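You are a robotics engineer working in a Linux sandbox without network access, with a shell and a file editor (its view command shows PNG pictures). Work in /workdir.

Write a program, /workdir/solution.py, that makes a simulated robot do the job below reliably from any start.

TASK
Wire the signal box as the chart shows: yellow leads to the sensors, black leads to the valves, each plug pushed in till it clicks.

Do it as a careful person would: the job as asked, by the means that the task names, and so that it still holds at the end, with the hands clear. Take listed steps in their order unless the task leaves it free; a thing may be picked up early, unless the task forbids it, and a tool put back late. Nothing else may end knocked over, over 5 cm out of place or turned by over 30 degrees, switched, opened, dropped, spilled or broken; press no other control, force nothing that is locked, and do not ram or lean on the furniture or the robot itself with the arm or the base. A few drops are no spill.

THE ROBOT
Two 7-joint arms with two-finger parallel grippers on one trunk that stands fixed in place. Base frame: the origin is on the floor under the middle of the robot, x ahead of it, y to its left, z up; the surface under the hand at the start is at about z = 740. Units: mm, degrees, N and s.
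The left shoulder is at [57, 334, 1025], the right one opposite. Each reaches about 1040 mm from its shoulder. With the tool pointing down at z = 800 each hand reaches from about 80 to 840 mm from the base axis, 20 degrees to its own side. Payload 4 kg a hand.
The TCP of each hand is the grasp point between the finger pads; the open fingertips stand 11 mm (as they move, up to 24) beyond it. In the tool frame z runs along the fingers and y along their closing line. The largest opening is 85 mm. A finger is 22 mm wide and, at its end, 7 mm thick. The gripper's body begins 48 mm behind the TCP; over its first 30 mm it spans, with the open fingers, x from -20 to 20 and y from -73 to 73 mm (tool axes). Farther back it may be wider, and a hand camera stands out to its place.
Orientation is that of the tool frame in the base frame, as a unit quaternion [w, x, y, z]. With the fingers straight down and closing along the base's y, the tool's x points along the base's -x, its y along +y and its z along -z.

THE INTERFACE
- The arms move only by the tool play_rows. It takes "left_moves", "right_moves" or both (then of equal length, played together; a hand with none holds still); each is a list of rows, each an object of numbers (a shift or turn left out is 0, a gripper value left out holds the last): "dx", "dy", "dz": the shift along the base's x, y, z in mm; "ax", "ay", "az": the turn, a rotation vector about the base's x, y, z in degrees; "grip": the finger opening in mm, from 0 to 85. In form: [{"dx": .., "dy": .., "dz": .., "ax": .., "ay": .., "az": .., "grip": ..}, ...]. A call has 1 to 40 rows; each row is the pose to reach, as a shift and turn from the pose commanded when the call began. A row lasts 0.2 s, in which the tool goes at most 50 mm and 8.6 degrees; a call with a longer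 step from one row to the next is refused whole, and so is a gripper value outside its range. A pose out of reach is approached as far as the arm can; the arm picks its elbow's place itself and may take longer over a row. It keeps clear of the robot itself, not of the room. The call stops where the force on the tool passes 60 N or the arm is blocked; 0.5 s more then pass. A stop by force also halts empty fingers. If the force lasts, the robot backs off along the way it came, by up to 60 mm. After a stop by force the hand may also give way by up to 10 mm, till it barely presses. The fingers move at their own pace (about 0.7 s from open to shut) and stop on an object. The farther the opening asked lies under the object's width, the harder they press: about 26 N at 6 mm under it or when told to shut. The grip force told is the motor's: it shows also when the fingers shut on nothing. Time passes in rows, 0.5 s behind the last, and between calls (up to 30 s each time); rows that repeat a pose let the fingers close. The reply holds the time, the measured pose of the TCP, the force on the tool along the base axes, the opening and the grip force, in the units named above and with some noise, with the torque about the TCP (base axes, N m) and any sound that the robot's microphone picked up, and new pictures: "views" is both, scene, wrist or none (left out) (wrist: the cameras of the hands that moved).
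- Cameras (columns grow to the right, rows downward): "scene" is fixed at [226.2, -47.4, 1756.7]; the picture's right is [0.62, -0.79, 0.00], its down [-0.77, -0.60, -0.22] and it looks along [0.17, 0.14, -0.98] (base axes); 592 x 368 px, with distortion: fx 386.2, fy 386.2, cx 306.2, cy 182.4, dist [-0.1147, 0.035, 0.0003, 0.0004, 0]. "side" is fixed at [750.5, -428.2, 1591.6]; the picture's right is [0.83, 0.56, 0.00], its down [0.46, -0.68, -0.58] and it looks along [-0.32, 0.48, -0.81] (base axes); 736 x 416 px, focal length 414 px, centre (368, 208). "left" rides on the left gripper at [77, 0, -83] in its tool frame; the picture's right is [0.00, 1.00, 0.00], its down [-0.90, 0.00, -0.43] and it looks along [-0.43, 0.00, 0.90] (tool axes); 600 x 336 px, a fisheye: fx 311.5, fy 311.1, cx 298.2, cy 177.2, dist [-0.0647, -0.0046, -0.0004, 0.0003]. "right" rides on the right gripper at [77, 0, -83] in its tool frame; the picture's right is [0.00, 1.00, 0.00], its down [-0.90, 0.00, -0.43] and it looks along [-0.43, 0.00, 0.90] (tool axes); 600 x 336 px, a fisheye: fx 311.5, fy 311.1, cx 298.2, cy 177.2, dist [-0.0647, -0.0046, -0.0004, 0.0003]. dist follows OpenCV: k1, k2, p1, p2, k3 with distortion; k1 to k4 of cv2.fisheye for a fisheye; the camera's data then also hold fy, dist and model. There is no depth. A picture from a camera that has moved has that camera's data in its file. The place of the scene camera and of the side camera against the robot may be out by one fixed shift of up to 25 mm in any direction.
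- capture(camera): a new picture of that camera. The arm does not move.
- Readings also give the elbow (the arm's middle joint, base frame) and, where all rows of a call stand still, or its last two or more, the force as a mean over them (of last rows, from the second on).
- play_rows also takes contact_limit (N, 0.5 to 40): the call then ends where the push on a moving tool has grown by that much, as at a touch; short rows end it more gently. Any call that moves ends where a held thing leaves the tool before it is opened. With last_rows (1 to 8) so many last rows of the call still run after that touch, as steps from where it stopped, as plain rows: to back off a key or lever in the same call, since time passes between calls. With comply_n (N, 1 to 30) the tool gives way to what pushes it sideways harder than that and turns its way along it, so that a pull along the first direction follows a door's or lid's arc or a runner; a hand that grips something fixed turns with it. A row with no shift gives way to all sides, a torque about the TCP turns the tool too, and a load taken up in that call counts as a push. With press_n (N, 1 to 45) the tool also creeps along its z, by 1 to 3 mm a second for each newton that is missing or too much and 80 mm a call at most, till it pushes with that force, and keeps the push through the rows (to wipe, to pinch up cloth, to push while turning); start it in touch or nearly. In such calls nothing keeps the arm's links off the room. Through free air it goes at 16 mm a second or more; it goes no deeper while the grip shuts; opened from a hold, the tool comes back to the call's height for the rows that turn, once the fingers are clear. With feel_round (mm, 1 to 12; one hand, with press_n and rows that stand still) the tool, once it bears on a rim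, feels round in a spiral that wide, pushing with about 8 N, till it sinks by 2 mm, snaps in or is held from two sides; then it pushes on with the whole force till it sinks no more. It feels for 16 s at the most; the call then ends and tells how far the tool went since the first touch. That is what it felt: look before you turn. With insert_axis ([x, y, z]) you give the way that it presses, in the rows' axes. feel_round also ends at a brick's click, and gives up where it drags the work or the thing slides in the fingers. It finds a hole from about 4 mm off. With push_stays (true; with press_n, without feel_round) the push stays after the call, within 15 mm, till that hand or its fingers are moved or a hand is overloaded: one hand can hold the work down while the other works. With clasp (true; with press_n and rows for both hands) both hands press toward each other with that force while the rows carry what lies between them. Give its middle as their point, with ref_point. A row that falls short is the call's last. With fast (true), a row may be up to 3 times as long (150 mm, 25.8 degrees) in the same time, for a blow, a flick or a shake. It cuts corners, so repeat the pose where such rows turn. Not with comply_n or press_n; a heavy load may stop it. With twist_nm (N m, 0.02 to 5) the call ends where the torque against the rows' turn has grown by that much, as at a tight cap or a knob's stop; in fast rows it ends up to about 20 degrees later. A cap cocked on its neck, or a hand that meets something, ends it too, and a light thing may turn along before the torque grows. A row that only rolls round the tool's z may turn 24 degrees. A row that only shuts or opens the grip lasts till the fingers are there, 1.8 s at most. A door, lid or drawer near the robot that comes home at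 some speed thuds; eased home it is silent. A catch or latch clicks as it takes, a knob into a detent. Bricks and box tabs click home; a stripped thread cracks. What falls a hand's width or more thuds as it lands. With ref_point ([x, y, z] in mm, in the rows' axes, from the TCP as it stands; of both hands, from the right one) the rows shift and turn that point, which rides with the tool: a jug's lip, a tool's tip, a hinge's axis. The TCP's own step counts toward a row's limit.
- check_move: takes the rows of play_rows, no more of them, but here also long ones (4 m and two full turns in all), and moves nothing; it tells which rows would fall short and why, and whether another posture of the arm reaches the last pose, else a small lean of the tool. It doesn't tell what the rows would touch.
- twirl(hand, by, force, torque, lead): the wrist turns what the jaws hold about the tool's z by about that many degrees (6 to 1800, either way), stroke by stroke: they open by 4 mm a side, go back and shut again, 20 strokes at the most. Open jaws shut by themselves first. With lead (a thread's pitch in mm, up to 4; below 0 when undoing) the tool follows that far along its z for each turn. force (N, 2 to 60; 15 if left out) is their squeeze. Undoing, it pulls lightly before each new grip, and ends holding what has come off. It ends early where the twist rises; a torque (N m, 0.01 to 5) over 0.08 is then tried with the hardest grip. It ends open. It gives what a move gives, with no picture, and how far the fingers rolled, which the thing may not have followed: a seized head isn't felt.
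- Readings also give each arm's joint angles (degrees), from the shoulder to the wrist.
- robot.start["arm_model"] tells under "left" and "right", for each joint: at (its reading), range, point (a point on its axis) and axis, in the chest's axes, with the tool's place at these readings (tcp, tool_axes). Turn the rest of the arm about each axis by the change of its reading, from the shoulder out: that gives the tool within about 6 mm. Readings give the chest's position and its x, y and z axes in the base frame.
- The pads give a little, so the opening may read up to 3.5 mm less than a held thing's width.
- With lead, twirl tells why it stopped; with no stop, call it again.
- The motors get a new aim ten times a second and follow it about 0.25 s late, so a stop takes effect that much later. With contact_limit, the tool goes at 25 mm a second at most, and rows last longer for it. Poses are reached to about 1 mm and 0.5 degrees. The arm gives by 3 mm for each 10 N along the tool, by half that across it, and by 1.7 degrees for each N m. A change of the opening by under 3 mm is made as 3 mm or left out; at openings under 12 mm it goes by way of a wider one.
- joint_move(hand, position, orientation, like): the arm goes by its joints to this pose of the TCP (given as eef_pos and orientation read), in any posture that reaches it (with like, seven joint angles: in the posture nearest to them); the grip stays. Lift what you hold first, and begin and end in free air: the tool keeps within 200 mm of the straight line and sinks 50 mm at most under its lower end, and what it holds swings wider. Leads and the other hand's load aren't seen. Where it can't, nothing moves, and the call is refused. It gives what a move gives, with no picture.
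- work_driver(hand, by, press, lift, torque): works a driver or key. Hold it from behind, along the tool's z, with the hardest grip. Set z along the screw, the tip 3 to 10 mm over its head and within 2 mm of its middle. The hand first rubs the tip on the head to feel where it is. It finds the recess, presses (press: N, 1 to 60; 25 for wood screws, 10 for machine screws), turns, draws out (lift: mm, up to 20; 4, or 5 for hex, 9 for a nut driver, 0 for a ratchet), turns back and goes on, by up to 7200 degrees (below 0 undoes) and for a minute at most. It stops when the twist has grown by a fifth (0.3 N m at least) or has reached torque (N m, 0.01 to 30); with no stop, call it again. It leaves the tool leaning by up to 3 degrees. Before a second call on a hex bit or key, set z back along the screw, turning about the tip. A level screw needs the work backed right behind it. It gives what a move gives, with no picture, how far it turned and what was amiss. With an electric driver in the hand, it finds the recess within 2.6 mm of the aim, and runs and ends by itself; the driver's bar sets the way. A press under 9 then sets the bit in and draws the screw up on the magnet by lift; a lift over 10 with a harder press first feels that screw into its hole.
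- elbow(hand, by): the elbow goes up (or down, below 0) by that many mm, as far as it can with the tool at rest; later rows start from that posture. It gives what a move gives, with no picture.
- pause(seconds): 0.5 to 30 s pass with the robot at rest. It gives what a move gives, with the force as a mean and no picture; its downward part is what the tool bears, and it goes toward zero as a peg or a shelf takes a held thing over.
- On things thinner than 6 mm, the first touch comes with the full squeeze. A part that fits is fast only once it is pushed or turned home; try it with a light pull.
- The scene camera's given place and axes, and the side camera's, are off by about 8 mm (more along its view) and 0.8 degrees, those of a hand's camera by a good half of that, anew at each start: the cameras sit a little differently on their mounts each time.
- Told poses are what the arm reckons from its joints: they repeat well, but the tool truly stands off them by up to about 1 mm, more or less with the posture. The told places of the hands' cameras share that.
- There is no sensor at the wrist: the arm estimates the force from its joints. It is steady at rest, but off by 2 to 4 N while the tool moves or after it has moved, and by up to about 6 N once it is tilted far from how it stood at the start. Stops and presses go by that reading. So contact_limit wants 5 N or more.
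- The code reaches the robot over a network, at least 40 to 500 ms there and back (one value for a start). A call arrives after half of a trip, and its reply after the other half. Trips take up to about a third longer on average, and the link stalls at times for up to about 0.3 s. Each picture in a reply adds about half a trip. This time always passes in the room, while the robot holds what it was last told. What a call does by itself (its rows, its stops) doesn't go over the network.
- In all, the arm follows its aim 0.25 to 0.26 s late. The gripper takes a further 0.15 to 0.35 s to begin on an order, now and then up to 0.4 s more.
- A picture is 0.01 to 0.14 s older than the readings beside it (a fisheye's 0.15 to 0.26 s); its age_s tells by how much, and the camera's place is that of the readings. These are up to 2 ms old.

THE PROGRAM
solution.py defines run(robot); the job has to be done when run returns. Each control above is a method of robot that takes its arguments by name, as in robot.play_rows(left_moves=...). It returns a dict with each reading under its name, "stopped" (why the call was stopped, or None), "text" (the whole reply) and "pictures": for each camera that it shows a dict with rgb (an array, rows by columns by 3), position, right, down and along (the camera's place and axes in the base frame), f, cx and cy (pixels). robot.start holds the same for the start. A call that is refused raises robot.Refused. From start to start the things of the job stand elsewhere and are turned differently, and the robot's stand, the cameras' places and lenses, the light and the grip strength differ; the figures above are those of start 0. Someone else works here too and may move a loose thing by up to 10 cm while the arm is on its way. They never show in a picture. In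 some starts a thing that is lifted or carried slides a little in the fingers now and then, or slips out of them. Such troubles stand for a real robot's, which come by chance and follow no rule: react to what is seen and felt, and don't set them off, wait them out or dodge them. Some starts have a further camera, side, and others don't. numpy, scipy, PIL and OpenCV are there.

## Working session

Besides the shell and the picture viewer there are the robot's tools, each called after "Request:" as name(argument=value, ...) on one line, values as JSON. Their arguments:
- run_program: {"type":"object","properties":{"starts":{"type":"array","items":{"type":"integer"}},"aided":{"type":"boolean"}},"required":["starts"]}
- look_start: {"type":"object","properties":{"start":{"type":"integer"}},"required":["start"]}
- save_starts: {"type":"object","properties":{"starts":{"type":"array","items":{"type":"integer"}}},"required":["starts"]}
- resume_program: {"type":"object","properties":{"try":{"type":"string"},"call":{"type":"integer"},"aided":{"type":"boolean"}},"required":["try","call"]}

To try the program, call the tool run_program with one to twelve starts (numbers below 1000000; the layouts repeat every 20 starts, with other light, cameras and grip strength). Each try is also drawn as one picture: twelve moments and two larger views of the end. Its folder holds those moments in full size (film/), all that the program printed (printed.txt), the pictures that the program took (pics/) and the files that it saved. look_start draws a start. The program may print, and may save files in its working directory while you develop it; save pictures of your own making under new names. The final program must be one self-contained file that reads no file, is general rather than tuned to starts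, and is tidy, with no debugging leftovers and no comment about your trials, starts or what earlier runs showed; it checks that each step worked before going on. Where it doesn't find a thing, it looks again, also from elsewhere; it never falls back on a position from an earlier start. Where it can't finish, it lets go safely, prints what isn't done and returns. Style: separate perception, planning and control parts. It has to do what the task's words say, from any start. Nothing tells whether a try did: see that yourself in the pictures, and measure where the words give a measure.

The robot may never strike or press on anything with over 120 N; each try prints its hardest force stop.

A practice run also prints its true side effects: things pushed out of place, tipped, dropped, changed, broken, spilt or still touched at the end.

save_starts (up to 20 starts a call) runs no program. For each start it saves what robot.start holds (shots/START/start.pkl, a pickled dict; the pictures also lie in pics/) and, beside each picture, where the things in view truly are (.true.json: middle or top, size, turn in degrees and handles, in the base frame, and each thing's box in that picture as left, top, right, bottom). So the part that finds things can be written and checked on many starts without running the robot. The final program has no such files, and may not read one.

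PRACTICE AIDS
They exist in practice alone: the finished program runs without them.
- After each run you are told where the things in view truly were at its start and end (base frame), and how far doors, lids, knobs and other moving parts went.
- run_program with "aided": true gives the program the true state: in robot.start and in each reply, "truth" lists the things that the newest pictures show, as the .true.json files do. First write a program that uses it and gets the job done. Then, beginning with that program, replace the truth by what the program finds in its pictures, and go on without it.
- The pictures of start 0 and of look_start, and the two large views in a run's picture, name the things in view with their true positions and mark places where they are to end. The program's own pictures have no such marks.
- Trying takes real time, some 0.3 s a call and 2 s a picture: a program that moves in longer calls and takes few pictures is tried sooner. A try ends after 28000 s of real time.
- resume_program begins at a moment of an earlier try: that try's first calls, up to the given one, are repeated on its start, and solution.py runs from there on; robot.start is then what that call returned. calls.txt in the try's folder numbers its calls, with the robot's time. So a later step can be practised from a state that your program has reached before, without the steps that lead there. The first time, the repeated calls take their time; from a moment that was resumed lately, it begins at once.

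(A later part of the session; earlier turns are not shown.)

```bash
cd /workdir; cat src/d_leads.py
```

```text
class BenchMap:
    """A part of the bench from above, a cell to the mm, as some views show it."""
    STRIDE = 8      # cells between those whose pixels are worked out in full

    def __init__(self, views, about=None, radius=None):
        self.views, self.rail = views, views[0].rail
        self.corner, self.shape = np.array([0.0, 520.0]), (420, 1040)
        if about is not None:
            self.corner, self.shape = self.rail.local(about)[:2].round() + radius, (2 * radius, 2 * radius)

    def cell(self, points):
        return self.corner - self.rail.local(points)[..., :2]

    def point(self, cells, height, rail=None):
        return (rail or self.rail).point(*np.moveaxis(self.corner - cells, -1, 0), height - SOCKET_HEIGHT)

    def read(self, layer, points, outside=0.0):
        return ndimage.map_coordinates(layer, np.moveaxis(self.cell(points), -1, 0), order=1, cval=outside)

    def lookup(self, view, height):
        """For each cell at that height: its pixel, how finely it is seen, and whether bench lies behind it."""
        rows, columns = self.shape
        cells = np.mgrid[:rows + self.STRIDE:self.STRIDE, :columns + self.STRIDE:self.STRIDE]
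        plane = self.point(np.moveaxis(cells, 0, -1), height, view.rail)
        rays = view.position - plane
        behind = view.rail.local(view.shadow(plane, view.rail.bench))[..., 0]
        coarse = np.dstack([view.project(plane), 200 * rays[..., 2] / (rays ** 2).sum(-1), behind])
        fine = cv2.warpAffine(coarse.astype(np.float32), self.STRIDE * np.eye(2, 3), (columns, rows))
        return fine[..., :2].copy(), fine[..., 2], fine[..., 3] < -2

    def blend(self, tint, height, favourite=None):
        """That tint at that height, each cell from the views that see it best; NaN where none does."""
        total, weights = 0.0, np.float32(1e-12)
        for view in self.views:
            pixels, fineness, on_bench = self.lookup(view, height)
            weight = cv2.remap(view.sharp, pixels, None, cv2.INTER_LINEAR) * fineness ** 8
            weight *= 1e3 if view is favourite else 1
            total = total + weight * on_bench * cv2.remap(view.tints[tint], pixels, None, cv2.INTER_LINEAR)
            weights = weights + weight
        return np.where(weights > 1e-6, total / weights, np.float32(np.nan))

    def clutter(self, plug, cable):
        """How high other things stand on each cell, besides this plug and this cable.

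        A place in the air is taken if it has a lead's colour in every view that can see it.
        """
        stations = np.arange(BOOT_END, PIN_END)
        balls = np.vstack([plug.point(stations), cable])
        radii = np.r_[np.interp(stations, *PLUG_SHAPE), np.full(len(cable), CABLE_RADIUS + 0.4)] + 1.2
        layers = []
        for view in self.views:
            usable = view.clear.copy()
            scales = view.focal[0] / np.linalg.norm(balls - view.position, axis=1)
            for pixel, radius in zip(16 * view.project(balls), 16 * radii * scales):
                cv2.circle(usable, pixel.astype(int).tolist(), int(radius), 0, -1, shift=4)
            disc = cv2.getStructuringElement(cv2.MORPH_ELLIPSE, (int(1.4 * scales[0]) * 2 + 1,) * 2)
            layers.append(np.dstack([np.maximum(cv2.morphologyEx(view.tints[colour], cv2.MORPH_OPEN, disc),
                                                view.tints["metal"]) for colour in COLOURS] + [usable]))
        top = np.zeros(self.shape, np.float32)
        for height in np.arange(CABLE_RADIUS, SOCKET_HEIGHT, 4.5):
            least, witnesses = np.ones(self.shape + (2,), np.float32), 0
            for view, layer in zip(self.views, layers):
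                pixels, _, on_bench = self.lookup(view, height)
                seen = cv2.remap(layer, pixels, None, cv2.INTER_LINEAR)
                usable = on_bench & (seen[..., 2] > 0.5)
                least[usable] = np.minimum(least, seen[..., :2])[usable]
                witnesses = witnesses + usable
            top[(least.max(-1) > 0.55) & (witnesses > (height > CABLE_RADIUS))] = height
        return top


@lru_cache(None)
def plug_patterns(yaw):
    """Weights that answer to a plug of that heading on a bench map: on its colour, and on metal."""
    rows, columns = np.mgrid[-34:35, -34:35]
    ahead, left, _ = np.moveaxis(np.dstack([-rows, -columns, 0 * rows]) @ frame(yaw), -1, 0)

    def zone(rear, front, inner, outer):
        inside = (np.clip(np.minimum(ahead - rear, front - ahead) + 0.5, 0, 1)
                  * np.clip(np.minimum(abs(left) - inner, outer - abs(left)) + 0.5, 0, 1))
        return (inside / inside.sum()).astype(np.float32)

    return np.array([0.3 * zone(-10, 10, -1, 3) + 0.6 * zone(-10, 10, 3, 6) + 0.35 * zone(-22, -12, -1, 2.5)
                     + 0.1 * zone(-33, -22, -1, 2) - 0.4 * zone(-11, 14, 8.5, 12) - 0.25 * zone(-28, -15, 6, 9)
                     - 0.25 * zone(14, 20, -1, 6) - 0.35 * zone(20, 30, -1, 6),
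                     0.5 * zone(13, 19, -1, 4) - 0.5 * zone(5, 25, 11, 15)])


def find_plugs(bench, colour):
    """The plugs of that colour that lie on a bench map, the plainest first."""
    layers = np.nan_to_num([bench.blend(tint, BARREL_RADIUS) for tint in (colour, "metal")])
    blobs = cv2.blur(layers[0], (9, 9)) - 0.6 * cv2.blur(layers[0], (35, 35))
    cells = np.argwhere(blobs > max(0.25, np.partition(blobs.ravel(), -5000)[-5000]))
    yaws = np.arange(-180, 180, 6)
    patterns = np.array([plug_patterns(yaw) for yaw in yaws])
    margin = patterns.shape[-1] // 2
    windows = np.lib.stride_tricks.sliding_window_view(np.pad(layers, ((0, 0),) + ((margin, margin),) * 2),
                                                       patterns.shape[1:])[0]
    answers = np.vstack([np.tensordot(windows[tuple(part.T)], patterns, ((1, 2, 3),) * 2)
                         for part in np.array_split(cells, 10)])
    scores, plugs, spine = answers.max(1), [], np.arange(-15, 16, 3)
    for index in np.argsort(-scores)[:(scores > 0.75).sum()]:
        plug = Plug(bench.point(cells[index], BARREL_RADIUS), yaws[answers[index].argmax()] + bench.rail.yaw,
                    score=scores[index])
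        if all(distances(plug.point(spine), other.point(spine)).min() > 8 for other in plugs):
            plugs.append(plug)
    return plugs


def trace_cable(tint, start, heading, tails):
    """Follows a cable from a cell of a map for its whole length.

    tails holds (cell, heading into the plug, length of cable) for the plugs that it may end in.
    Gives for each the cost of the best smooth path to it, and that path.
    """
    step, kept = 5.0, 2000
    miss = np.where(np.isnan(tint), 0.4, 1 - np.clip(cv2.GaussianBlur(np.nan_to_num(tint), (0, 0), 1.1) / 0.6, 0, 1))
    turns = np.radians([-28, -18, -10, -4, 0, 4, 10, 18, 28])
    bend = 1.2 * np.abs(turns) + 3 * turns ** 2
    places, angles, costs = np.array([start]), np.array([heading]), np.zeros(1)
    history, ends = [], [(np.inf, 0, 0)] * len(tails)
    for count in range(1, int((max(length for _, _, length in tails) + 50) / step)):
        parents = np.repeat(np.arange(len(costs)), len(turns))
        angles = (angles[:, None] + turns).ravel()
        stride = step * np.c_[np.cos(angles), np.sin(angles)]
        places = places[parents] + stride
        costs = (costs[:, None] + bend).ravel()
        for probe in (places, places - stride / 2):
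            costs += 0.5 * ndimage.map_coordinates(miss, probe.T, order=1, cval=1.0)
        order = np.argsort(costs)[:4 * kept]
        state = (places[order] / 1.5).round() @ [1e6, 1e3] + (np.degrees(angles[order]) % 360 / 8).round()
        order = order[np.sort(np.unique(state, return_index=True)[1])[:kept]]
        places, angles, costs = places[order], angles[order], costs[order]
        history.append((places, parents[order]))
        for index, (cell, into, length) in enumerate(tails):
            slack = abs(count * step - length)
            if slack <= 50:
                total = (costs + 0.3 * np.linalg.norm(places - cell, axis=1) + 4 * (1 - np.cos(angles - into))
                         + 0.2 * max(slack - 6, 0))
                ends[index] = min(ends[index], (total.min(), count, total.argmin()))
    results = []
    for cost, count, node in ends:
        path = []
        for places, parents in reversed(history[:count]):
            path.append(places[node])
            node = parents[node]
        results.append((cost, np.array([start] + path[::-1])))
    return results


def possible_leads(bench, colour, plugs):
    """The lead that each two of these plugs would make, by their indices; a doubt near 8 means that it is seen."""
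    def heading(start, end):
        return np.arctan2(*(bench.cell(end) - bench.cell(start))[::-1])

    leads, common = {}, bench.blend(colour, CABLE_RADIUS)
    for first, plug in enumerate(plugs):
        tint, boot, centre, length = common, plug.point(BOOT_END), plug.centre, CABLE_LENGTH
        if plug.socket is not None:
            # Its cable starts in the air, so one camera alone has to say where that is seen.
            view = min(bench.views, key=lambda view: np.linalg.norm(view.position - plug.point(-170)))
            tint = bench.blend(colour, CABLE_RADIUS, favourite=view)
            boot, centre = (view.shadow(point, view.rail.bench + CABLE_RADIUS) for point in (boot, centre))
            length += (boot - plug.point(BOOT_END)) @ plug.axes[:, 0] - 6
        others = {index: other for index, other in enumerate(plugs) if other is not plug and other.socket is None}
        if not others:
            continue
        tails = [(bench.cell(other.point(BOOT_END)), heading(other.point(BOOT_END), other.centre), length)
                 for other in others.values()]
        for second, (cost, path) in zip(others, trace_cable(tint, bench.cell(boot), heading(centre, boot), tails)):
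            key = min(first, second), max(first, second)
            if key not in leads or cost < leads[key].doubt:
                leads[key] = Lead(colour, (plug, plugs[second]), bench.point(path, CABLE_RADIUS), cost)
    return leads


def surprise(lead, earlier):
    """How unlike any of the earlier leads this one lies; with none, how unlike a fresh one (0 to 14)."""
    if not earlier:
        first, second = lead.plugs
        return min(abs(np.linalg.norm(first.centre - second.centre) - 50) / 10 + abs(wrap(first.yaw - second.yaw)) / 20, 4)
    moved = np.array([[np.linalg.norm((new.centre - old.centre)[:2]) for new, old in zip(lead.plugs, plugs)]
                      for other in earlier for plugs in (other.plugs, other.plugs[::-1])])
    return (3 * np.minimum(moved / 10, 1) + 4 * np.minimum(moved / 80, 1)).sum(1).min()


def find_leads(views, colour, anchors, loose, earlier):
    """The leads that hang on these seated plugs, and that many more with both plugs loose, as far as seen."""
    bench = BenchMap(views)
    plugs = anchors + find_plugs(bench, colour)[:len(anchors) + 2 * loose + 2]
    leads = possible_leads(bench, colour, plugs)
    costs = {key: min(lead.doubt, 25) + surprise(lead, earlier) + sum(20 * max(1.25 - plug.score, 0)
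                                                                       for plug in lead.plugs if plug.socket is None)
             for key, lead in leads.items()}

    @lru_cache(None)
    def cheapest(done, taken):
        if done == len(anchors) + loose:
            return 0.0, ()
        best, keys = cheapest(done + 1, taken)
        best += 42.0
        for key, cost in costs.items():
            if (key[0] == done if done < len(anchors) else key[0] >= len(anchors)) and not taken & set(key):
                rest, others = cheapest(done + 1, taken | set(key))
                if cost + rest < best:
                    best, keys = cost + rest, (key,) + others
        return best, keys

    return [leads[key] for key in cheapest(0, frozenset())[1]]


def plug_edges(plug, view):
    """Points on the edge of a plug's coloured part as that camera sees it, and the way out at each."""
    along = plug.axes[:, 0]
    sight = unit(plug.centre - view.position)
    across = unit(np.cross(along, sight))
    near = np.cross(along, across)
    edges = []      # along, across, toward the camera; then the way out: along, across
    for side in (1, -1):
        edges += [(s, side * np.interp(s, *PLUG_SHAPE), 0, 0, side) for s in (*np.linspace(-9, 9, 7), -15, -17, -19)]
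        edges += [(BARREL_END, side * t, np.sqrt(40 - t * t), 1, 0) for t in (0.7, 2.1, 3.5)]
        edges += [(-BARREL_END, side * 5.4, -3.0 * np.sign(sight @ along), -0.8, side * 0.6)]
    edges = np.array(edges)
    out = edges[:, 3:] @ np.array([along, across])
    return plug.centre + edges[:, :3] @ np.array([along, across, near]), unit(out - np.outer(out @ sight, sight))


def edge_contrast(views, colour, plug):
    """How well the views show a plug's outline at that place (up to 1)."""
    contrasts = []
    for view in views:
        points, out = plug_edges(plug, view)
        contrasts.append(np.subtract(*view.sample(view.tints[colour], np.array([points - 1.2 * out, points + 1.2 * out]))))
    return np.mean(contrasts)


def fit_plug(views, colour, guess):
    """Fits a plug that lies on the bench to close views of it, taken one after the other.

    Gives it as it lay in the last view, scored by its edge contrast, and how far it rolled from view to view.
    """
    plug, roll = guess, 0.0
    for search in (3.0, 2.0, 1.2):
        steps = np.arange(-search, search + 0.01, 0.1)[:, None]
        slopes, offsets, weights = [], [], []
        for age, view in enumerate(reversed(views)):
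            then = replace(plug, centre=plug.point(0.0, -age * roll))
            points, out = plug_edges(then, view)
            drop = np.subtract(*(view.sample(view.shades[colour], points + (steps + gap)[..., None] * out)
                                 for gap in (-0.6, 0.6)))
            drop *= np.exp(-0.5 * (steps / search) ** 2) ** 0.5
            crest = np.maximum(drop - 0.7 * drop.max(0), 0) + 1e-9
            offsets.append((crest * steps).sum(0) / crest.sum(0))
            weights.append(np.clip(drop.max(0) / 0.4, 0, 1) ** 2)
            way, lever = out @ plug.axes, np.radians((points - then.centre) @ plug.axes[:, 0])
            slopes.append(np.c_[way, lever[:, None] * way[:, 1:], -age * way[:, 1], np.ones(len(way))])
        slopes, offsets, weights = np.vstack(slopes), np.hstack(offsets), np.hstack(weights)
        rest = views[0].rail.bench + BARREL_RADIUS + 0.2 * abs(plug.pitch)
        usual = np.array([0, 0, rest - plug.centre[2], 0, -plug.pitch, -roll, 0])
        stiffness = 0.7 / np.array([10, 10, 0.6, 20, 2.5, 0.3, 0.5])
        change = optimize.least_squares(lambda x: np.r_[weights * (slopes @ x - offsets), stiffness * (x - usual)],
                                        np.zeros(7), loss="cauchy", f_scale=0.4).x
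        plug = Plug(plug.point(*change[:3]), plug.yaw + change[3], plug.pitch + change[4])
        roll += change[5]
    return replace(plug, score=edge_contrast(views[-1:], colour, plug)), abs(roll)


def follow_cable(bench, colour, cable, plug):
    """The first stretch of a cable, a point to the mm, moved to where close views now show it; and its tint."""
    stations = np.arange(0, 200.0)
    lengths = np.r_[0, np.linalg.norm(np.diff(cable, axis=0), axis=1).cumsum()]
    path = np.transpose([np.interp(stations, lengths, values) for values in cable.T])
    path += np.outer(1 - stations / 200, plug.point(BOOT_END) - path[0]) * [1, 1, 0]
    path[:, 2] = bench.rail.bench + np.interp(stations, (0, 45), (BARREL_RADIUS, CABLE_RADIUS))
    sideways = np.cross(UP, unit(ndimage.gaussian_filter1d(np.gradient(path, axis=0), 4, axis=0)))
    shifts = np.arange(-4, 4.1, 0.25)
    tint = np.nan_to_num(bench.blend(colour, CABLE_RADIUS + 1))
    seen = ndimage.gaussian_filter(bench.read(tint, path[:, None] + shifts[:, None] * sideways[:, None]), (5, 5))
    best = ndimage.gaussian_filter1d(shifts[(seen - 0.006 * shifts ** 2).argmax(1)], 3)
    path += best[:, None] * sideways
    return path, bench.read(tint, path)


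def seating(views, colour, socket):
    """How far the plug in a socket stands out from home, or None if there is none."""
    def distance(view):
        return np.linalg.norm(view.position - view.rail.socket(socket))

    nearest, gaps = sorted(views, key=distance)[:2], np.arange(-2, 10.1, 0.5)
    contrasts = [np.mean([edge_contrast([view], colour, Plug(view.rail.seated(socket).point(-gap), view.rail.yaw))
                          for view in nearest]) for gap in gaps]
    return gaps[np.argmax(contrasts)] if max(contrasts) > 0.3 else None
```

```bash
cd /workdir; cat src/e_plan.py src/f_ctrl.py src/z_dev.py
```

```text
# =============================================================================
# Planning
# =============================================================================

GRASP_OPENING = 20.0
WRIST_BEHIND_TCP = 310.0


def laid_cable(rail, wire):
    """Roughly where the cable of a finished wire comes to lie."""
    first, second = SOCKETS[list(wire.sockets)]
    turn = np.linspace(0, np.pi, 80)
    depth = (CABLE_LENGTH - 0.55 * abs(first - second)) / 2
    return rail.point(-20 - (depth + 20) * np.sin(turn) ** 0.7, (first + second + (first - second) * np.cos(turn)) / 2)


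def choose_step(rail, wires, leads):
    """The next (colour, plug, socket), or None. leads maps each colour to its unfinished leads.

    A lead that is half in comes first. New leads are given their wires, and their turns, so that
    the first plug has a short way and the finished cables cover few of the plugs still to come.
    """
    fresh, taken = [], set()
    for colour in COLOURS:
        for lead in leads[colour]:
            seated = [plug.socket for plug in lead if plug and plug.socket is not None]
            loose = [plug for plug in lead if plug and plug.socket is None and plug.score > 0]
            taken.update(seated)
            if seated and loose:
                wire = next(wire for wire in wires if seated[0] in wire.sockets)
                return colour, loose[0], next(socket for socket in wire.sockets if socket != seated[0])
            if len(loose) == 2:
                fresh.append((colour, sorted(loose, key=lambda plug: -rail.local(plug.centre)[1])))

    @lru_cache(None)
    def cheapest(waiting, open_wires):
        best = (np.inf if waiting else 0.0, None)
        for index, wire in itertools.product(sorted(waiting), open_wires):
            colour, plugs = fresh[index]
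            if colour != wire.colour:
                continue
            ways = [abs(rail.local(plug.centre)[1] - SOCKETS[socket]) for plug, socket in zip(plugs, wire.sockets)]
            cable = laid_cable(rail, wire)
            gaps = [distances(plug.centre[None], cable).min() for other in waiting - {index} for plug in fresh[other][1]]
            cost = (min(ways) / 70) ** 2 + 4 * np.exp(-(np.array(gaps) / 22) ** 2).sum()
            cost += cheapest(waiting - {index}, tuple(other for other in open_wires if other != wire))[0]
            if cost < best[0]:
                best = cost, (colour, plugs[np.argmin(ways)], wire.sockets[np.argmin(ways)])
        return best

    return cheapest(frozenset(range(len(fresh))), tuple(wire for wire in wires if not taken & set(wire.sockets)))[1]


class Reach:
    """What one arm can do near the rail."""

    def __init__(self, start, hand):
        chest = np.array(start["chest position"]), np.array(start["chest axes"])
        shoulder, elbow, wrist = chest[0] + np.array(start["arm_model"][hand]["point"])[1::2] @ chest[1]
        self.shoulder = shoulder
        self.length = np.linalg.norm(elbow - shoulder) + np.linalg.norm(wrist - elbow)
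        self.side = 1 if hand == "left" else -1

    def strain(self, pose, rail, opening):
        """0 for an easy pose, more for a stretched one; infinite out of reach or too near the rail."""
        spare = self.length - np.linalg.norm(pose.tcp - WRIST_BEHIND_TCP * pose.tool[:, 2] - self.shoulder)
        yaw = self.side * np.degrees(np.arctan2(-pose.tool[0, 1], pose.tool[1, 1]))
        corners = rail.local(pose.tcp + np.vstack(finger_hulls(opening)) @ pose.tool.T)
        room = np.maximum(-corners[:, 0], corners[:, 2] - RAIL_TOP).min()
        if spare < 25 or not -55 < yaw < 150 or room < 1.5:
            return np.inf
        return (max(110 - spare, 0) / 30) ** 2 + (max(5 - room, 0) / 2) ** 2


def choose_roll(reach, rail, hold, socket):
    """The easiest roll of the hand about a held plug for pushing it into a socket: (strain, roll)."""
    return min((reach.strain(hold.pose(rail.seated(socket), roll), rail, GRASP_OPENING) + (roll / 10) ** 2, roll)
               for roll in range(-24, 25, 4))


def grasp_hold(plug, rail, pitch, gap=1.0):
    """The hold in which the fingertips, at that pitch, stay gap over what the plug lies on."""
    lean = np.radians(pitch)
    depth = fingertip(2 * BARREL_RADIUS) + (gap + 11 * abs(np.sin(lean)) - BARREL_RADIUS) / np.cos(lean)
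    return Hold(np.array([-1.0, 0.0, depth]), pitch - plug.pitch)


def choose_grasp(reach, rail, plug, socket):
    """The easiest hold in which one arm can both take a plug and push it in: (strain, hold)."""
    options = []
    for pitch in range(-4, 21, 2):
        hold = grasp_hold(plug, rail, pitch)
        strain = reach.strain(hold.pose(plug), rail, GRASP_OPENING) + choose_roll(reach, rail, hold, socket)[0]
        options.append((strain + (pitch / 6) ** 2, hold))
    return min(options, key=lambda option: option[0])


# =============================================================================
# Control
# =============================================================================

WIDE_OPEN = 85.0
TRAVEL_HEIGHT = 140.0       # of an empty hand's TCP, over the bench


class Trouble(Exception):
    """A step did not work out."""


class Arms:
    """Moves the two hands from pose to pose and keeps what they feel, hear and see."""

    def __init__(self, robot):
        self.robot, self.reading = robot, robot.start
        self.aim = {hand: self.pose(hand) for hand in HANDS}
        self.rail = dict.fromkeys(HANDS)
        self.mount = {}
        self.heard = ""
        for hand in HANDS:
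            picture = robot.start["pictures"][hand]
            axes = np.array([picture[key] for key in ("right", "down", "along")])
            self.mount[hand] = np.r_[0.0, 0.0, 0.0, axes @ (picture["position"] - self.aim[hand].tcp)]

    def pose(self, hand):
        w, x, y, z = self.reading[hand + "_orientation"]
        return Pose(np.array(self.reading[hand + "_eef_pos"], float), Rotation.from_quat([x, y, z, w]).as_matrix())

    def opening(self, hand):
        return self.reading[hand + "_width"]

    def force(self, hand):
        return np.array(self.reading.get(hand + "_mean force", self.reading[hand + "_wrist_force"]), float)

    def view(self, hand):
        return View(self.reading["pictures"][hand], self.pose(hand), self.opening(hand),
                    self.mount[hand], self.rail[hand])

    def play(self, paths, grip=None, step=40.0, rest=0, **options):
        """Takes each hand through its poses, then rests some rows; tells whether it was not stopped."""
        tracks = {}
        for hand, poses in paths.items():
            track = [self.aim[hand]]
            for goal in poses:
                start = track[-1]
                turn = Rotation.from_matrix(goal.tool @ start.tool.T).as_rotvec(degrees=True)
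                count = int(max(np.linalg.norm(goal.tcp - start.tcp) / step, np.linalg.norm(turn) / 7)) + 1
                track += [Pose(start.tcp + (goal.tcp - start.tcp) * part,
                               Rotation.from_rotvec(turn * part, degrees=True).as_matrix() @ start.tool)
                          for part in np.arange(1, count + 1) / count]
            tracks[hand] = track[1:]
        length = max(map(len, tracks.values())) + rest
        for first in range(0, length, 40):
            moves, last = {}, min(first + 40, length)
            for hand, track in tracks.items():
                poses = [track[min(index, len(track) - 1)] for index in range(first, last)]
                moves[hand + "_moves"] = [self.row(hand, pose, grip) for pose in poses]
                self.aim[hand] = poses[-1]
            self.reading = self.robot.play_rows(**moves, **(options if last == length else {**options, "views": "none"}))
            self.heard += str(self.reading.get("heard") or "")
            if self.reading["stopped"]:
                self.aim.update({hand: self.pose(hand) for hand in tracks})
                return False
        return True

    def row(self, hand, pose, grip):
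        turn = Rotation.from_matrix(pose.tool @ self.aim[hand].tool.T).as_rotvec(degrees=True)
        row = dict(zip(("dx", "dy", "dz", "ax", "ay", "az"), map(float, [*(pose.tcp - self.aim[hand].tcp), *turn])))
        return row if grip is None else {**row, "grip": float(grip)}

    def go(self, paths, grip=None, step=40.0, look=False):
        """Like play, through free air: makes sure that the hands arrive. Gives their views if asked."""
        for _ in range(3):
            self.play(paths, grip, step, rest=2 if look else 0, views="wrist" if look else "none")
            astray = [hand for hand, poses in paths.items() if np.linalg.norm(self.pose(hand).tcp - poses[-1].tcp) > 3]
            if not astray:
                return {hand: self.view(hand) for hand in paths} if look else None
            self.aim.update({hand: self.pose(hand) for hand in astray})
            paths = {hand: poses[-1:] for hand, poses in paths.items()}
        raise Trouble(f"the {astray[0]} hand does not get where it is sent")

    def over(self, hand, goal, height=BENCH_Z + TRAVEL_HEIGHT):
        """The path to a pose that first rises to that height, crosses, and then sinks."""
        start = self.aim[hand]
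        if np.linalg.norm(goal.tcp[:2] - start.tcp[:2]) < 1:
            return [goal]
        return [pose.shifted(UP * (height - pose.tcp[2])) for pose in (start, goal) if pose.tcp[2] < height
                ] + [goal] if start.tcp[2] < height or goal.tcp[2] < height else [goal]

    def look(self, goals):
        return self.go({hand: self.over(hand, goal) for hand, goal in goals.items()}, WIDE_OPEN, look=True)

    def park(self, hand):
        goal = Pose(np.array([420.0, 480.0 if hand == "left" else -480.0, 1080.0]), tool_frame())
        if np.linalg.norm(self.aim[hand].tcp - goal.tcp) > 5:
            self.go({hand: self.over(hand, goal)})


class Job:
    """Wires the box, one plug at a time."""

    # Hand poses as (ahead, left, up, yaw, pitch, roll) in the rail's axes; the right hand's are mirrored.
    SOCKET_VIEWS = ((-70, 250, 58, 0, 25, 0), (-50, 250, 38, 0, 12, -20), (-50, 150, 33, 25, 8, 0),
                    (-60, 150, 88, 0, 45, 0), (-70, 60, 58, -25, 25, 0), (-50, 60, 38, 0, 15, -20),
                    (-35, 120, 18, 0, 15, 0))
    LABEL_VIEWS = ((-25, 60, 100, 0, 20, 0), (-25, 255, 100, 0, 20, 0))
    CHART_VIEW = (-20, 0, 258, 0, 47, 0)

    def __init__(self, robot):
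        self.arms = Arms(robot)
        self.reach = {hand: Reach(robot.start, hand) for hand in HANDS}
        self.wires = []
        self.leads = {colour: [] for colour in COLOURS}

    def viewpoint(self, hand, place):
        ahead, left, up, yaw, pitch, roll = place
        rail, side = self.arms.rail[hand], self.reach[hand].side
        return Pose(rail.point(ahead, side * left, up), tool_frame(rail.yaw + side * yaw, pitch, side * roll))

    def prepare(self):
        """Finds the rail, calibrates both cameras on it and reads the chart."""
        arms = self.arms
        rail, match = locate_rail([arms.view(hand) for hand in HANDS])
        labels, charts = [], []
        for hand, other in (HANDS, HANDS[::-1]):
            arms.park(other)
            arms.rail[hand] = rail
            views = [arms.look({hand: self.viewpoint(hand, place)})[hand]
                     for place in self.SOCKET_VIEWS + self.LABEL_VIEWS]
            arms.rail[hand], arms.mount[hand], agreeing = calibrate(views, rail, arms.mount[hand])
            log(hand, match, agreeing, arms.rail[hand].origin, arms.rail[hand].yaw)
            labels += views[len(self.SOCKET_VIEWS):]
            charts.append(arms.look({hand: self.viewpoint(hand, self.CHART_VIEW)})[hand])
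        readings = [read_chart(chart, labels) for chart in charts]
        log([([w.sockets for w in ws], m) for ws, m in readings])
        self.wires = max(readings, key=lambda reading: reading[1])[0]
        for wire in self.wires:
            self.leads[wire.colour].append((None, None))

    def unfinished(self, colour):
        return [lead for lead in self.leads[colour] if not all(plug and plug.socket is not None for plug in lead)]

    def survey(self):
        """Looks over the whole bench and finds the unfinished leads again."""
        views = []
        for ahead, left, right in ((-112, 270, 90), (-112, 90, 270), (-300, 90, 270), (-300, 270, 90)):
            views += self.arms.look({hand: self.viewpoint(hand, (ahead, out, 150, 0, 8, 0))
                                     for hand, out in zip(HANDS, (left, right))}).values()
        for colour in COLOURS:
            open_leads = self.unfinished(colour)
            if open_leads:
                finished = [lead for lead in self.leads[colour] if lead not in open_leads]
                self.leads[colour] = finished + match_leads(views, colour, open_leads)
        note("survey", views=views, leads={c: list(l) for c, l in self.leads.items()})

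    def update(self, colour, old, new):
        self.leads[colour] = [tuple(new if plug is old else plug for plug in lead) for lead in self.leads[colour]]

    def pick_up(self, hand, colour, plug, socket):
        arms, rail = self.arms, self.arms.rail[hand]
        hold = choose_grasp(self.reach[hand], rail, plug, socket)[1]
        hover = Hold(hold.centre, hold.pitch + 4).pose(plug).shifted(85 * UP)
        views = [arms.go({hand: arms.over(hand, hover.shifted(side * plug.axes[:, 1]), hover.tcp[2])},
                         WIDE_OPEN, look=True)[hand] for side in (45, -45)]
        seen = fit_plug(views, colour, plug)
        note("close", views=views, colour=colour, guess=plug, seen=seen)
        if seen.score < 0.4:
            raise Trouble("the plug is not where it was")
        strain, hold = choose_grasp(self.reach[hand], rail, seen, socket)
        grasp = hold.pose(seen)
        arms.go({hand: [grasp.shifted(85 * UP), grasp.shifted(55 * UP)]}, GRASP_OPENING)
        arms.play({hand: [grasp.shifted(10 * UP)]}, step=15)
        before = arms.force(hand)
        arms.play({hand: [grasp]}, step=4, rest=2)
        log("down", arms.pose(hand).tcp - grasp.tcp, arms.force(hand) - before, "pitch", hold.pitch, strain)
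        arms.play({hand: [grasp]}, 0, rest=6, views="wrist")
        note("gripped", views=[arms.view(hand)], colour=colour, hold=hold)
        log("width", arms.opening(hand))
        if not 10 < arms.opening(hand) < 14.5:
            arms.play({hand: [grasp]}, GRASP_OPENING + 4, rest=4)
            arms.play({hand: [grasp.shifted(60 * UP)]}, step=15)
            raise Trouble("the fingers did not close on the barrel")
        pose = arms.pose(hand)
        centre = (seen.centre - pose.tcp) @ pose.tool * [1, 0, 1]
        return Hold(centre, hold.pitch)

    def push_in(self, hand, colour, hold, socket):
        arms, rail = self.arms, self.arms.rail[hand]
        roll = choose_roll(self.reach[hand], rail, hold, socket)[1]
        home, ahead = hold.pose(rail.seated(socket), roll), rail.axes[:, 0]
        before = home.shifted(-18 * ahead)
        way = np.linalg.norm(before.tcp - arms.aim[hand].tcp)
        path = arms.over(hand, before, home.tcp[2] + np.clip(0.4 * way, 35, 90))
        view = arms.go({hand: path}, step=20, look=True)[hand]
        note("before", views=[view], colour=colour, hold=hold, socket=socket)
        for left, up in ((0, 0), (0, 2), (0, -2), (2, 0), (-2, 0)):
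            aim = home.shifted(rail.axes @ [0, left, up])
            arms.play({hand: [aim.shifted(-14 * ahead)]}, step=3, rest=2)
            idle, arms.heard = arms.force(hand), ""
            for over in range(0, 15, 2):
                arms.play({hand: [aim.shifted(over * ahead)]}, step=2.5, rest=2)
                push = (idle - arms.force(hand)) @ ahead
                short = (home.tcp - arms.pose(hand).tcp) @ ahead
                if arms.heard or abs(push) > 19:
                    break
            log("push", socket, (left, up), "roll", roll, "over", over, "short", short, "force", push, arms.heard)
            if "snap" in arms.heard:
                arms.play({hand: [aim.shifted(-short * ahead)]}, step=2.5, rest=1)
                return True
        arms.play({hand: [before]}, step=3)
        return False

    def let_go(self, hand):
        arms = self.arms
        arms.play({hand: [arms.aim[hand]]}, GRASP_OPENING + 4, rest=4)
        arms.play({hand: [arms.aim[hand].shifted(50 * UP)]}, step=15)

    def plug_in(self, colour, plug, socket):
        arms = self.arms
        hand = min(HANDS, key=lambda hand: choose_grasp(self.reach[hand], arms.rail[hand], plug, socket)[0]
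                   + abs(plug.centre[1] - self.reach[hand].shoulder[1]) / 1000)
        log("STEP", colour, arms.rail[hand].local(plug.centre), plug.yaw, plug.score, "to", socket, hand)
        arms.park(HANDS[hand == "left"])
        hold = self.pick_up(hand, colour, plug, socket)
        grasp = arms.aim[hand]
        if self.push_in(hand, colour, hold, socket):
            self.update(colour, plug, arms.rail[hand].seated(socket))
        else:
            arms.go({hand: arms.over(hand, grasp.shifted(UP), grasp.tcp[2] + 70)}, step=20)
        self.let_go(hand)

    def do(self):
        self.prepare()
        for _ in range(20):
            self.survey()
            finished = {plug.socket for colour in COLOURS for lead in self.leads[colour]
                        if lead not in self.unfinished(colour) for plug in lead}
            step = choose_step(self.arms.rail["left"], [wire for wire in self.wires if wire.sockets[0] not in finished],
                               {colour: self.unfinished(colour) for colour in COLOURS})
            if step is None:
                break
            try:
                self.plug_in(*step)
            except Trouble as trouble:
                log("TROUBLE", trouble)
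        for hand in HANDS:
            self.arms.park(hand)


def run(robot):
    Job(robot).do()


# ---- development only ----
import pickle, traceback, os
_LOG = []; _CALLS = []; _NOTES = []
def _fmt(x):
    if isinstance(x, np.ndarray): return "[" + " ".join("%.1f" % v for v in x.ravel()) + "]"
    if isinstance(x, (float, np.floating)): return "%.2f" % x
    return str(x)
def log(*a): _LOG.append("%3d " % len(_CALLS) + " ".join(map(_fmt, a))); open("log.txt", "a").write(_LOG[-1] + "\n")
def _plain(x):
    if isinstance(x, View):
        return dict(kind="View", png=cv2.imencode(".png", x.rgb.astype(np.uint8))[1], focal=x.focal, middle=x.middle, lens=x.lens, told_axes=x.told_axes,
                    pose=_plain(x.pose), opening=x.opening, axes=x.axes, position=x.position, rail=_plain(x.rail))
    if hasattr(x, "__dataclass_fields__"): return dict(kind=type(x).__name__, **{k: _plain(getattr(x, k)) for k in x.__dataclass_fields__})
    if isinstance(x, dict): return {k: _plain(v) for k, v in x.items()}
    if isinstance(x, (list, tuple)): return type(x)(_plain(v) for v in x)
    return x
def note(tag, **k):
    with open("notes.pkl", "ab") as f: pickle.dump(dict(tag=tag, call=len(_CALLS), truths=[c.get("truth") for c in _CALLS[-4:]], **_plain(k)), f)
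class _Rec:
    def __init__(s, r): s.r = r; s.start = r.start; s.Refused = r.Refused
    def __getattr__(s, n):
        def f(**k):
            out = getattr(s.r, n)(**k)
            _CALLS.append({a: b for a, b in out.items() if a not in ("pictures", "arm_model")}); _CALLS[-1]["args"] = k
            if out.get("stopped"): log("stopped", out["stopped"])
            if out.get("heard") and "snap" not in str(out["heard"]): log("HEARD", out["heard"])
            return out
        return f
_run = run
def run(robot):
    try: _run(_Rec(robot))
    except Exception: log(traceback.format_exc()); print(traceback.format_exc()[-600:])
    pickle.dump(_CALLS, open("calls.pkl", "wb"))
    print("time", _CALLS[-1].get("time"), "snaps", sum("snap" in l for l in _LOG), "troubles", sum("TROUBLE" in l for l in _LOG))
```

```bash
cd /workdir; cat dev.py; cat t5.py t6.py t7.py t8.py sv.py; ls runs; ls exp; cat main.py | head -5; ls -la main.py
```

```text
import sys, glob, types, pickle, numpy as np, cv2
def load():
    src=''.join(open(f).read() for f in sorted(glob.glob('/workdir/src/[a-y]_*.py')))
    open('/workdir/main.py','w').write(src.rstrip()+'\n')
    import importlib, main
    return main
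M=load()
from scipy.spatial.transform import Rotation as Rot
def qR(q): return Rot.from_quat([q[1],q[2],q[3],q[0]]).as_matrix()
def mount0(start,h):
    p=start['pictures'][h]; A=np.array([p['right'],p['down'],p['along']])
    return np.array([0,0,0,*(A@(np.array(p['position'])-start[h+'_eef_pos']))])
def dataset(s):
    d=pickle.load(open(f'/workdir/runs/006_start{s}/data.pkl','rb')); st=pickle.load(open(f'/workdir/shots/{s}/start.pkl','rb'))
    m={h:mount0(st,h) for h in M.HANDS}
    rail,sc=M.locate_rail([M.View(st['pictures'][h],np.array(st[h+'_eef_pos']),qR(st[h+'_orientation']),85,m[h]) for h in M.HANDS])
    V=[M.View(x['pic'],np.array(x['pos']),qR(x['quat']),85,m[x['hand']]) for x in d['data']]
    rails={}
    for h in M.HANDS:
        r,mm,n=M.calibrate([v for v,x in zip(V,d['data']) if x['hand']==h and x['tag'] in('cal','label')],rail,m[h])
        rails[h]=r
        for v,x in zip(V,d['data']):
            if x['hand']==h: v.place(mm,r)
        print(s,h,round(float(sc),2),n,np.round(r.origin,2),round(r.yaw,2),np.round(np.degrees(mm[:3]),2),np.round(mm[3:]-m[h][3:],2))
    return V,rails,d['data']
def draw(views,plugs,paths=(),extra=None):
    ims={c:M.BenchMap(views,c,6.5) for c in M.COLOURS}
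    y,k=ims['yellow'].tint,ims['black'].tint
    im=np.dstack([255*(1-np.maximum(y,k)),255*(1-k)-40*y*(1-k),255*(1-k)-20*y*(1-k)]); im[~ims['yellow'].seen]=200
    im=im.astype(np.uint8); b=ims['yellow']
    for p in plugs:
        a,t=b.cell(p.point(np.array([0,35.])))[:,::-1].astype(int)
        cv2.line(im,tuple(a),tuple(t),(0,0,255),1); cv2.putText(im,'%.2f'%p.score,tuple(a+[8,0]),0,.4,(255,0,0),1)
    for i,q in enumerate(paths):
        cv2.polylines(im,[q[:,::-1].round().astype(np.int32)],False,[(0,0,255),(0,160,0),(255,0,0),(255,0,255)][i%4],1)
    return im
def thaw(x):
    if isinstance(x,dict):
        k=x.get('kind'); d={a:thaw(b) for a,b in x.items() if a!='kind'}
        if k=='View':
            v=M.View.__new__(M.View); v.__dict__.update(d); v.rgb=cv2.imdecode(d['png'],1).astype(np.float32); return v
        if k: return getattr(M,k)(**{a:b for a,b in d.items() if a in getattr(M,k).__dataclass_fields__})
        return d
    if isinstance(x,(list,tuple)): return type(x)(thaw(v) for v in x)
    return x
def notes(run,tag=None,calls=None):
    with open(f'/workdir/runs/{run}/notes.pkl','rb') as f:
        while True:
            try: n=pickle.load(f)
            except EOFError: return
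            if (tag is None or n['tag'] in tag) and (calls is None or n['call'] in calls):
                t=n.pop('truths'); n=thaw(n); n['truths']=t; yield n
def calls(run): return pickle.load(open(f'/workdir/runs/{run}/calls.pkl','rb'))
def topview(views,x0=-330,half=400,h=6.5):
    a,l=np.meshgrid(np.arange(10,x0,-1.),np.arange(half,-half,-1.),indexing='ij'); tot=0;W=1e-12
    for v in views:
        P=v.rail.point(a,l,h-42); r=v.position-P; w=(200*r[...,2]/(r**2).sum(-1))**16*v.sample(v.sharp,P)
        tot=tot+w[...,None]*v.sample(v.balanced,P); W=W+w
    return np.clip(tot/W[...,None]*[185,150,110],0,255)[...,::-1].astype(np.uint8).copy()
def grid(ims,cols):
    H=max(i.shape[0] for i in ims); W=max(i.shape[1] for i in ims); rows=(len(ims)+cols-1)//cols
    o=np.zeros((H*rows,W*cols,3),np.uint8)
    for k,i in enumerate(ims):
        r,c=divmod(k,cols); o[r*H:r*H+i.shape[0],c*W:c*W+i.shape[1]]=i
    cv2.imwrite('/workdir/tmp/a.png',o)
def true_plug(truths,near,maxd=15):
    best=None
    for T in truths[::-1]:
        for t in T or []:
            if 'plug' in t['name']:
                d=np.linalg.norm(np.array(t['centre'])-near)
                if d<maxd and (best is None or d<best[0]-1e-9): best=(d,t)
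        if best: return best[1]
def crop(v,p,S=3.0,hw=45,hh=62,model=True,gamma=.7,more=()):
    c=v.project(p.centre).round().astype(int); x0,y0=c[0]-hw,c[1]-hh
    im=cv2.getRectSubPix(v.rgb,(2*hw+1,2*hh+1),(float(c[0]),float(c[1])))[...,::-1]
    im=cv2.resize(255*(im/255)**gamma,None,fx=S,fy=S,interpolation=cv2.INTER_CUBIC).clip(0,255).astype(np.uint8)
    for q,col in ([(p,(0,0,255))] if model else [])+list(more):
        t=np.linspace(0,2*np.pi,17)
        for s,r in((26.5,1.75),(17.5,6),(11.5,6.5),(-11.5,6.5),(-21.5,3)):
            for u in (v.project(q.point(s,r*np.cos(t),r*np.sin(t)))-[x0,y0]+.5)*S-.5: cv2.circle(im,tuple(u.round().astype(int)),1,col,-1)
    return im[::-1,::-1].copy()
from dev import *
import time
E=[]
for r in ('008_start0','008_start4','008_start9'):
    last=None
    for n in notes(r,['close']):
        g=n['guess']; V=n['views']; t0=time.time()
        if last is not None and np.linalg.norm(g.centre-last)<3: continue
        last=g.centre
        b=M.BenchMap(V,g.centre,70); c=M.find_plugs(b,n['colour']); t1=time.time()
        if not c: print(r[-1],n['call'],'nothing'); continue
        q=min(c,key=lambda p:np.linalg.norm(p.centre-g.centre))
        p,roll=M.fit_plug(V,n['colour'],q); t2=time.time(); t=true_plug(n['truths'],p.centre)
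        s='%s %3d %s moved %.0f pat %.2f sc %.2f roll %.1f z %.1f pitch %.1f'%(r[-1],n['call'],n['colour'][0],np.linalg.norm(q.centre-g.centre),q.score,p.score,roll,p.centre[2]-V[0].rail.bench,p.pitch)
        if t:
            e=(p.point(2.5)-t['centre'])@M.frame(p.yaw); E.append([*e,(p.yaw-t['yaw']+180)%180-90])
            s+=' err %s tilt %s %s'%(np.round(E[-1],1),t.get('tilt'),t['foot_top_z'])
        print(s)
print(np.mean(E,0),np.std(E,0),t1-t0,t2-t1)
from dev import *
assert np.allclose(M.frame(20,13,-40),Rot.from_euler("ZYX",[20,-13,-40],degrees=True).as_matrix())
ims=[]
for a in sys.argv[1:]:
  r,cs=a.split(':')
  for n in notes(r,['close'],[int(c) for c in cs.split(',')]):
    g=n['guess']; V=n['views']
    c=M.find_plugs(M.BenchMap(V,g.centre,70),n['colour']); q=min(c,key=lambda p:np.linalg.norm(p.centre-g.centre))
    print([(round(float(p.score),2),round(p.yaw),np.round(p.centre-g.centre).tolist()) for p in c],round(g.yaw))
    p,roll=M.fit_plug(V,n['colour'],q)
    for v in V:
        im=crop(v,p,2.6,47,62); cv2.putText(im,r[-2:]+':%d'%n['call'],(3,15),0,.5,(0,0,255),1); ims.append(im)
grid(ims,6)
from dev import *
acc={'yellow':[],'black':[]}
for r in ('008_start0','008_start4','008_start9'):
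    for n in notes(r,['close']):
        p=n['seen']; t=true_plug(n['truths'],p.centre)
        if t is None or p.score<0.6 or abs(p.pitch)>2.5: continue
        e=(p.point(2.5)-t['centre'])@M.frame(p.yaw)
        if np.abs(e[:2]).max()>2.5: continue
        q=M.Plug(p.centre,p.yaw,0); q.centre[2]=746.6
        for v in n['views']:
            al=q.axes[:,0]; s=M.unit(q.centre-v.position); ac=M.unit(np.cross(al,s))
            A,L=np.meshgrid(np.arange(35,-35,-.1),np.arange(12,-12,-.1),indexing='ij')
            acc[n['colour']].append((v.sample(v.balanced,q.centre+A[...,None]*al+L[...,None]*ac),e[0],s@al))
ims=[]
for c in acc:
    print(c,len(acc[c]),np.mean([a[1] for a in acc[c]]),np.mean([a[2] for a in acc[c]]))
    for im in (np.mean([a[0] for a in acc[c]],0),acc[c][0][0],acc[c][3][0]):
        im=np.clip(255*(im*[.75,.62,.46])**.7,0,255)[...,::-1].astype(np.uint8).copy()
        for s in range(-30,31,5): y=int((35-s)*10); cv2.line(im,(0,y),(14,y),(0,0,255)); cv2.putText(im,str(s),(16,y+4),0,.35,(0,0,255))
        for l in (-6.5,-3,3,6.5): x=int((12-l)*10); cv2.line(im,(x,0),(x,15),(0,0,255))
        ims.append(im)
grid(ims,6)
from dev import *
for s in range(20):
    st=pickle.load(open(f'shots/{s}/start.pkl','rb')); out=[]
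    V=[M.View(st['pictures'][h],M.Pose(np.array(st[h+'_eef_pos']),qR(st[h+'_orientation'])),85,mount0(st,h)) for h in M.HANDS]
    rail,sc=M.locate_rail(V)
    for v in V:
        v.rail=rail; k=(v.rgb/np.maximum(v.balanced,1e-6))[200,300]; out.append('%s r/b %.2f'%(k.round().astype(int),k[0]/k[2]))
    print(s,'%.2f'%sc,*out)
ims=[]
for r,c in(('008_start9',236),('008_start0',230),('008_start4',100),('008_start9',461)):
    n=next(notes(r,['close'],[c])); v=n['views'][0]; c=v.project(n['guess'].centre).astype(int)
    R,G,B=np.moveaxis(v.balanced,-1,0)
    for L in (v.tints['black'],(B-R)/.22,(B-R)/(B+R)/.28):
        L=np.clip(L,0,1)[max(c[1]-60,0):c[1]+60,c[0]-60:c[0]+60][::-1,::-1]; ims.append(np.dstack([cv2.resize(255*L,None,fx=2,fy=2).astype(np.uint8)]*3))
for r,c in(('008_start9',233),('008_start0',227),('008_start4',97),('008_start9',458)):
    n=next(notes(r,['survey'],[c])); v=n['views'][1+2*(r[-1]!='4')]
    R,G,B=np.moveaxis(v.balanced,-1,0)
    for L in (v.tints['black'],(B-R)/.22,(B-R)/(B+R)/.28):
        L=np.clip(L,0,1)[130:,180:420][::-1,::-1]; ims.append(np.dstack([(255*L).astype(np.uint8)]*3))
grid(ims,6)
from dev import *
# sv.py cols run:call,call[:centre] ...   (top views of surveys)
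ims=[]
for a in sys.argv[2:]:
  run,cs,*rest=a.split(':'); cs=range(*map(int,cs.split('-'))) if '-' in cs else [int(c) for c in cs.split(',')]
  for n in notes(run,['survey'],cs):
    im=topview(n['views'],-300,450); r=n['views'][0].rail
    for c in n['leads']:
        for k,lead in enumerate(n['leads'][c]):
            for p in lead:
                if p is None: continue
                q=r.local(p.centre); cv2.putText(im,str(k)+('?' if p.score==0 else ''),(int(450-q[1])+7,int(10-q[0])+4),0,.4,(255,0,0) if p.socket is None else (0,0,255),1)
    mid=int(rest[0]) if rest else {'yellow':170,'black':-170}.get(n.get('colour'))
    if mid is not None: im=im[:,450-mid-250:450-mid+250].copy()
    cv2.putText(im,run.split('start')[1]+':%d'%n['call'],(3,300),0,.5,(0,0,0),1); ims.append(im)
grid(ims,int(sys.argv[1]))
002_start0
003_start0
004_start0
005_start0
006_start0
006_start12
006_start4
006_start9
007_start0
008_start0
008_start4
008_start9
009_start0
010_start0
010_start1
010_start2
011_start0
e1.py
e2.py
e3.py
"""Wires the signal box as its chart shows.

The hand cameras find the rail of sensors, box and valves, are calibrated on
its sockets, and read the chart. Then, plug by plug: survey the bench, trace
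which plugs share a lead, pick one up, and push it in till it clicks.
-rw-r--r-- 1 agent agent 55022 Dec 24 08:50 main.py
```

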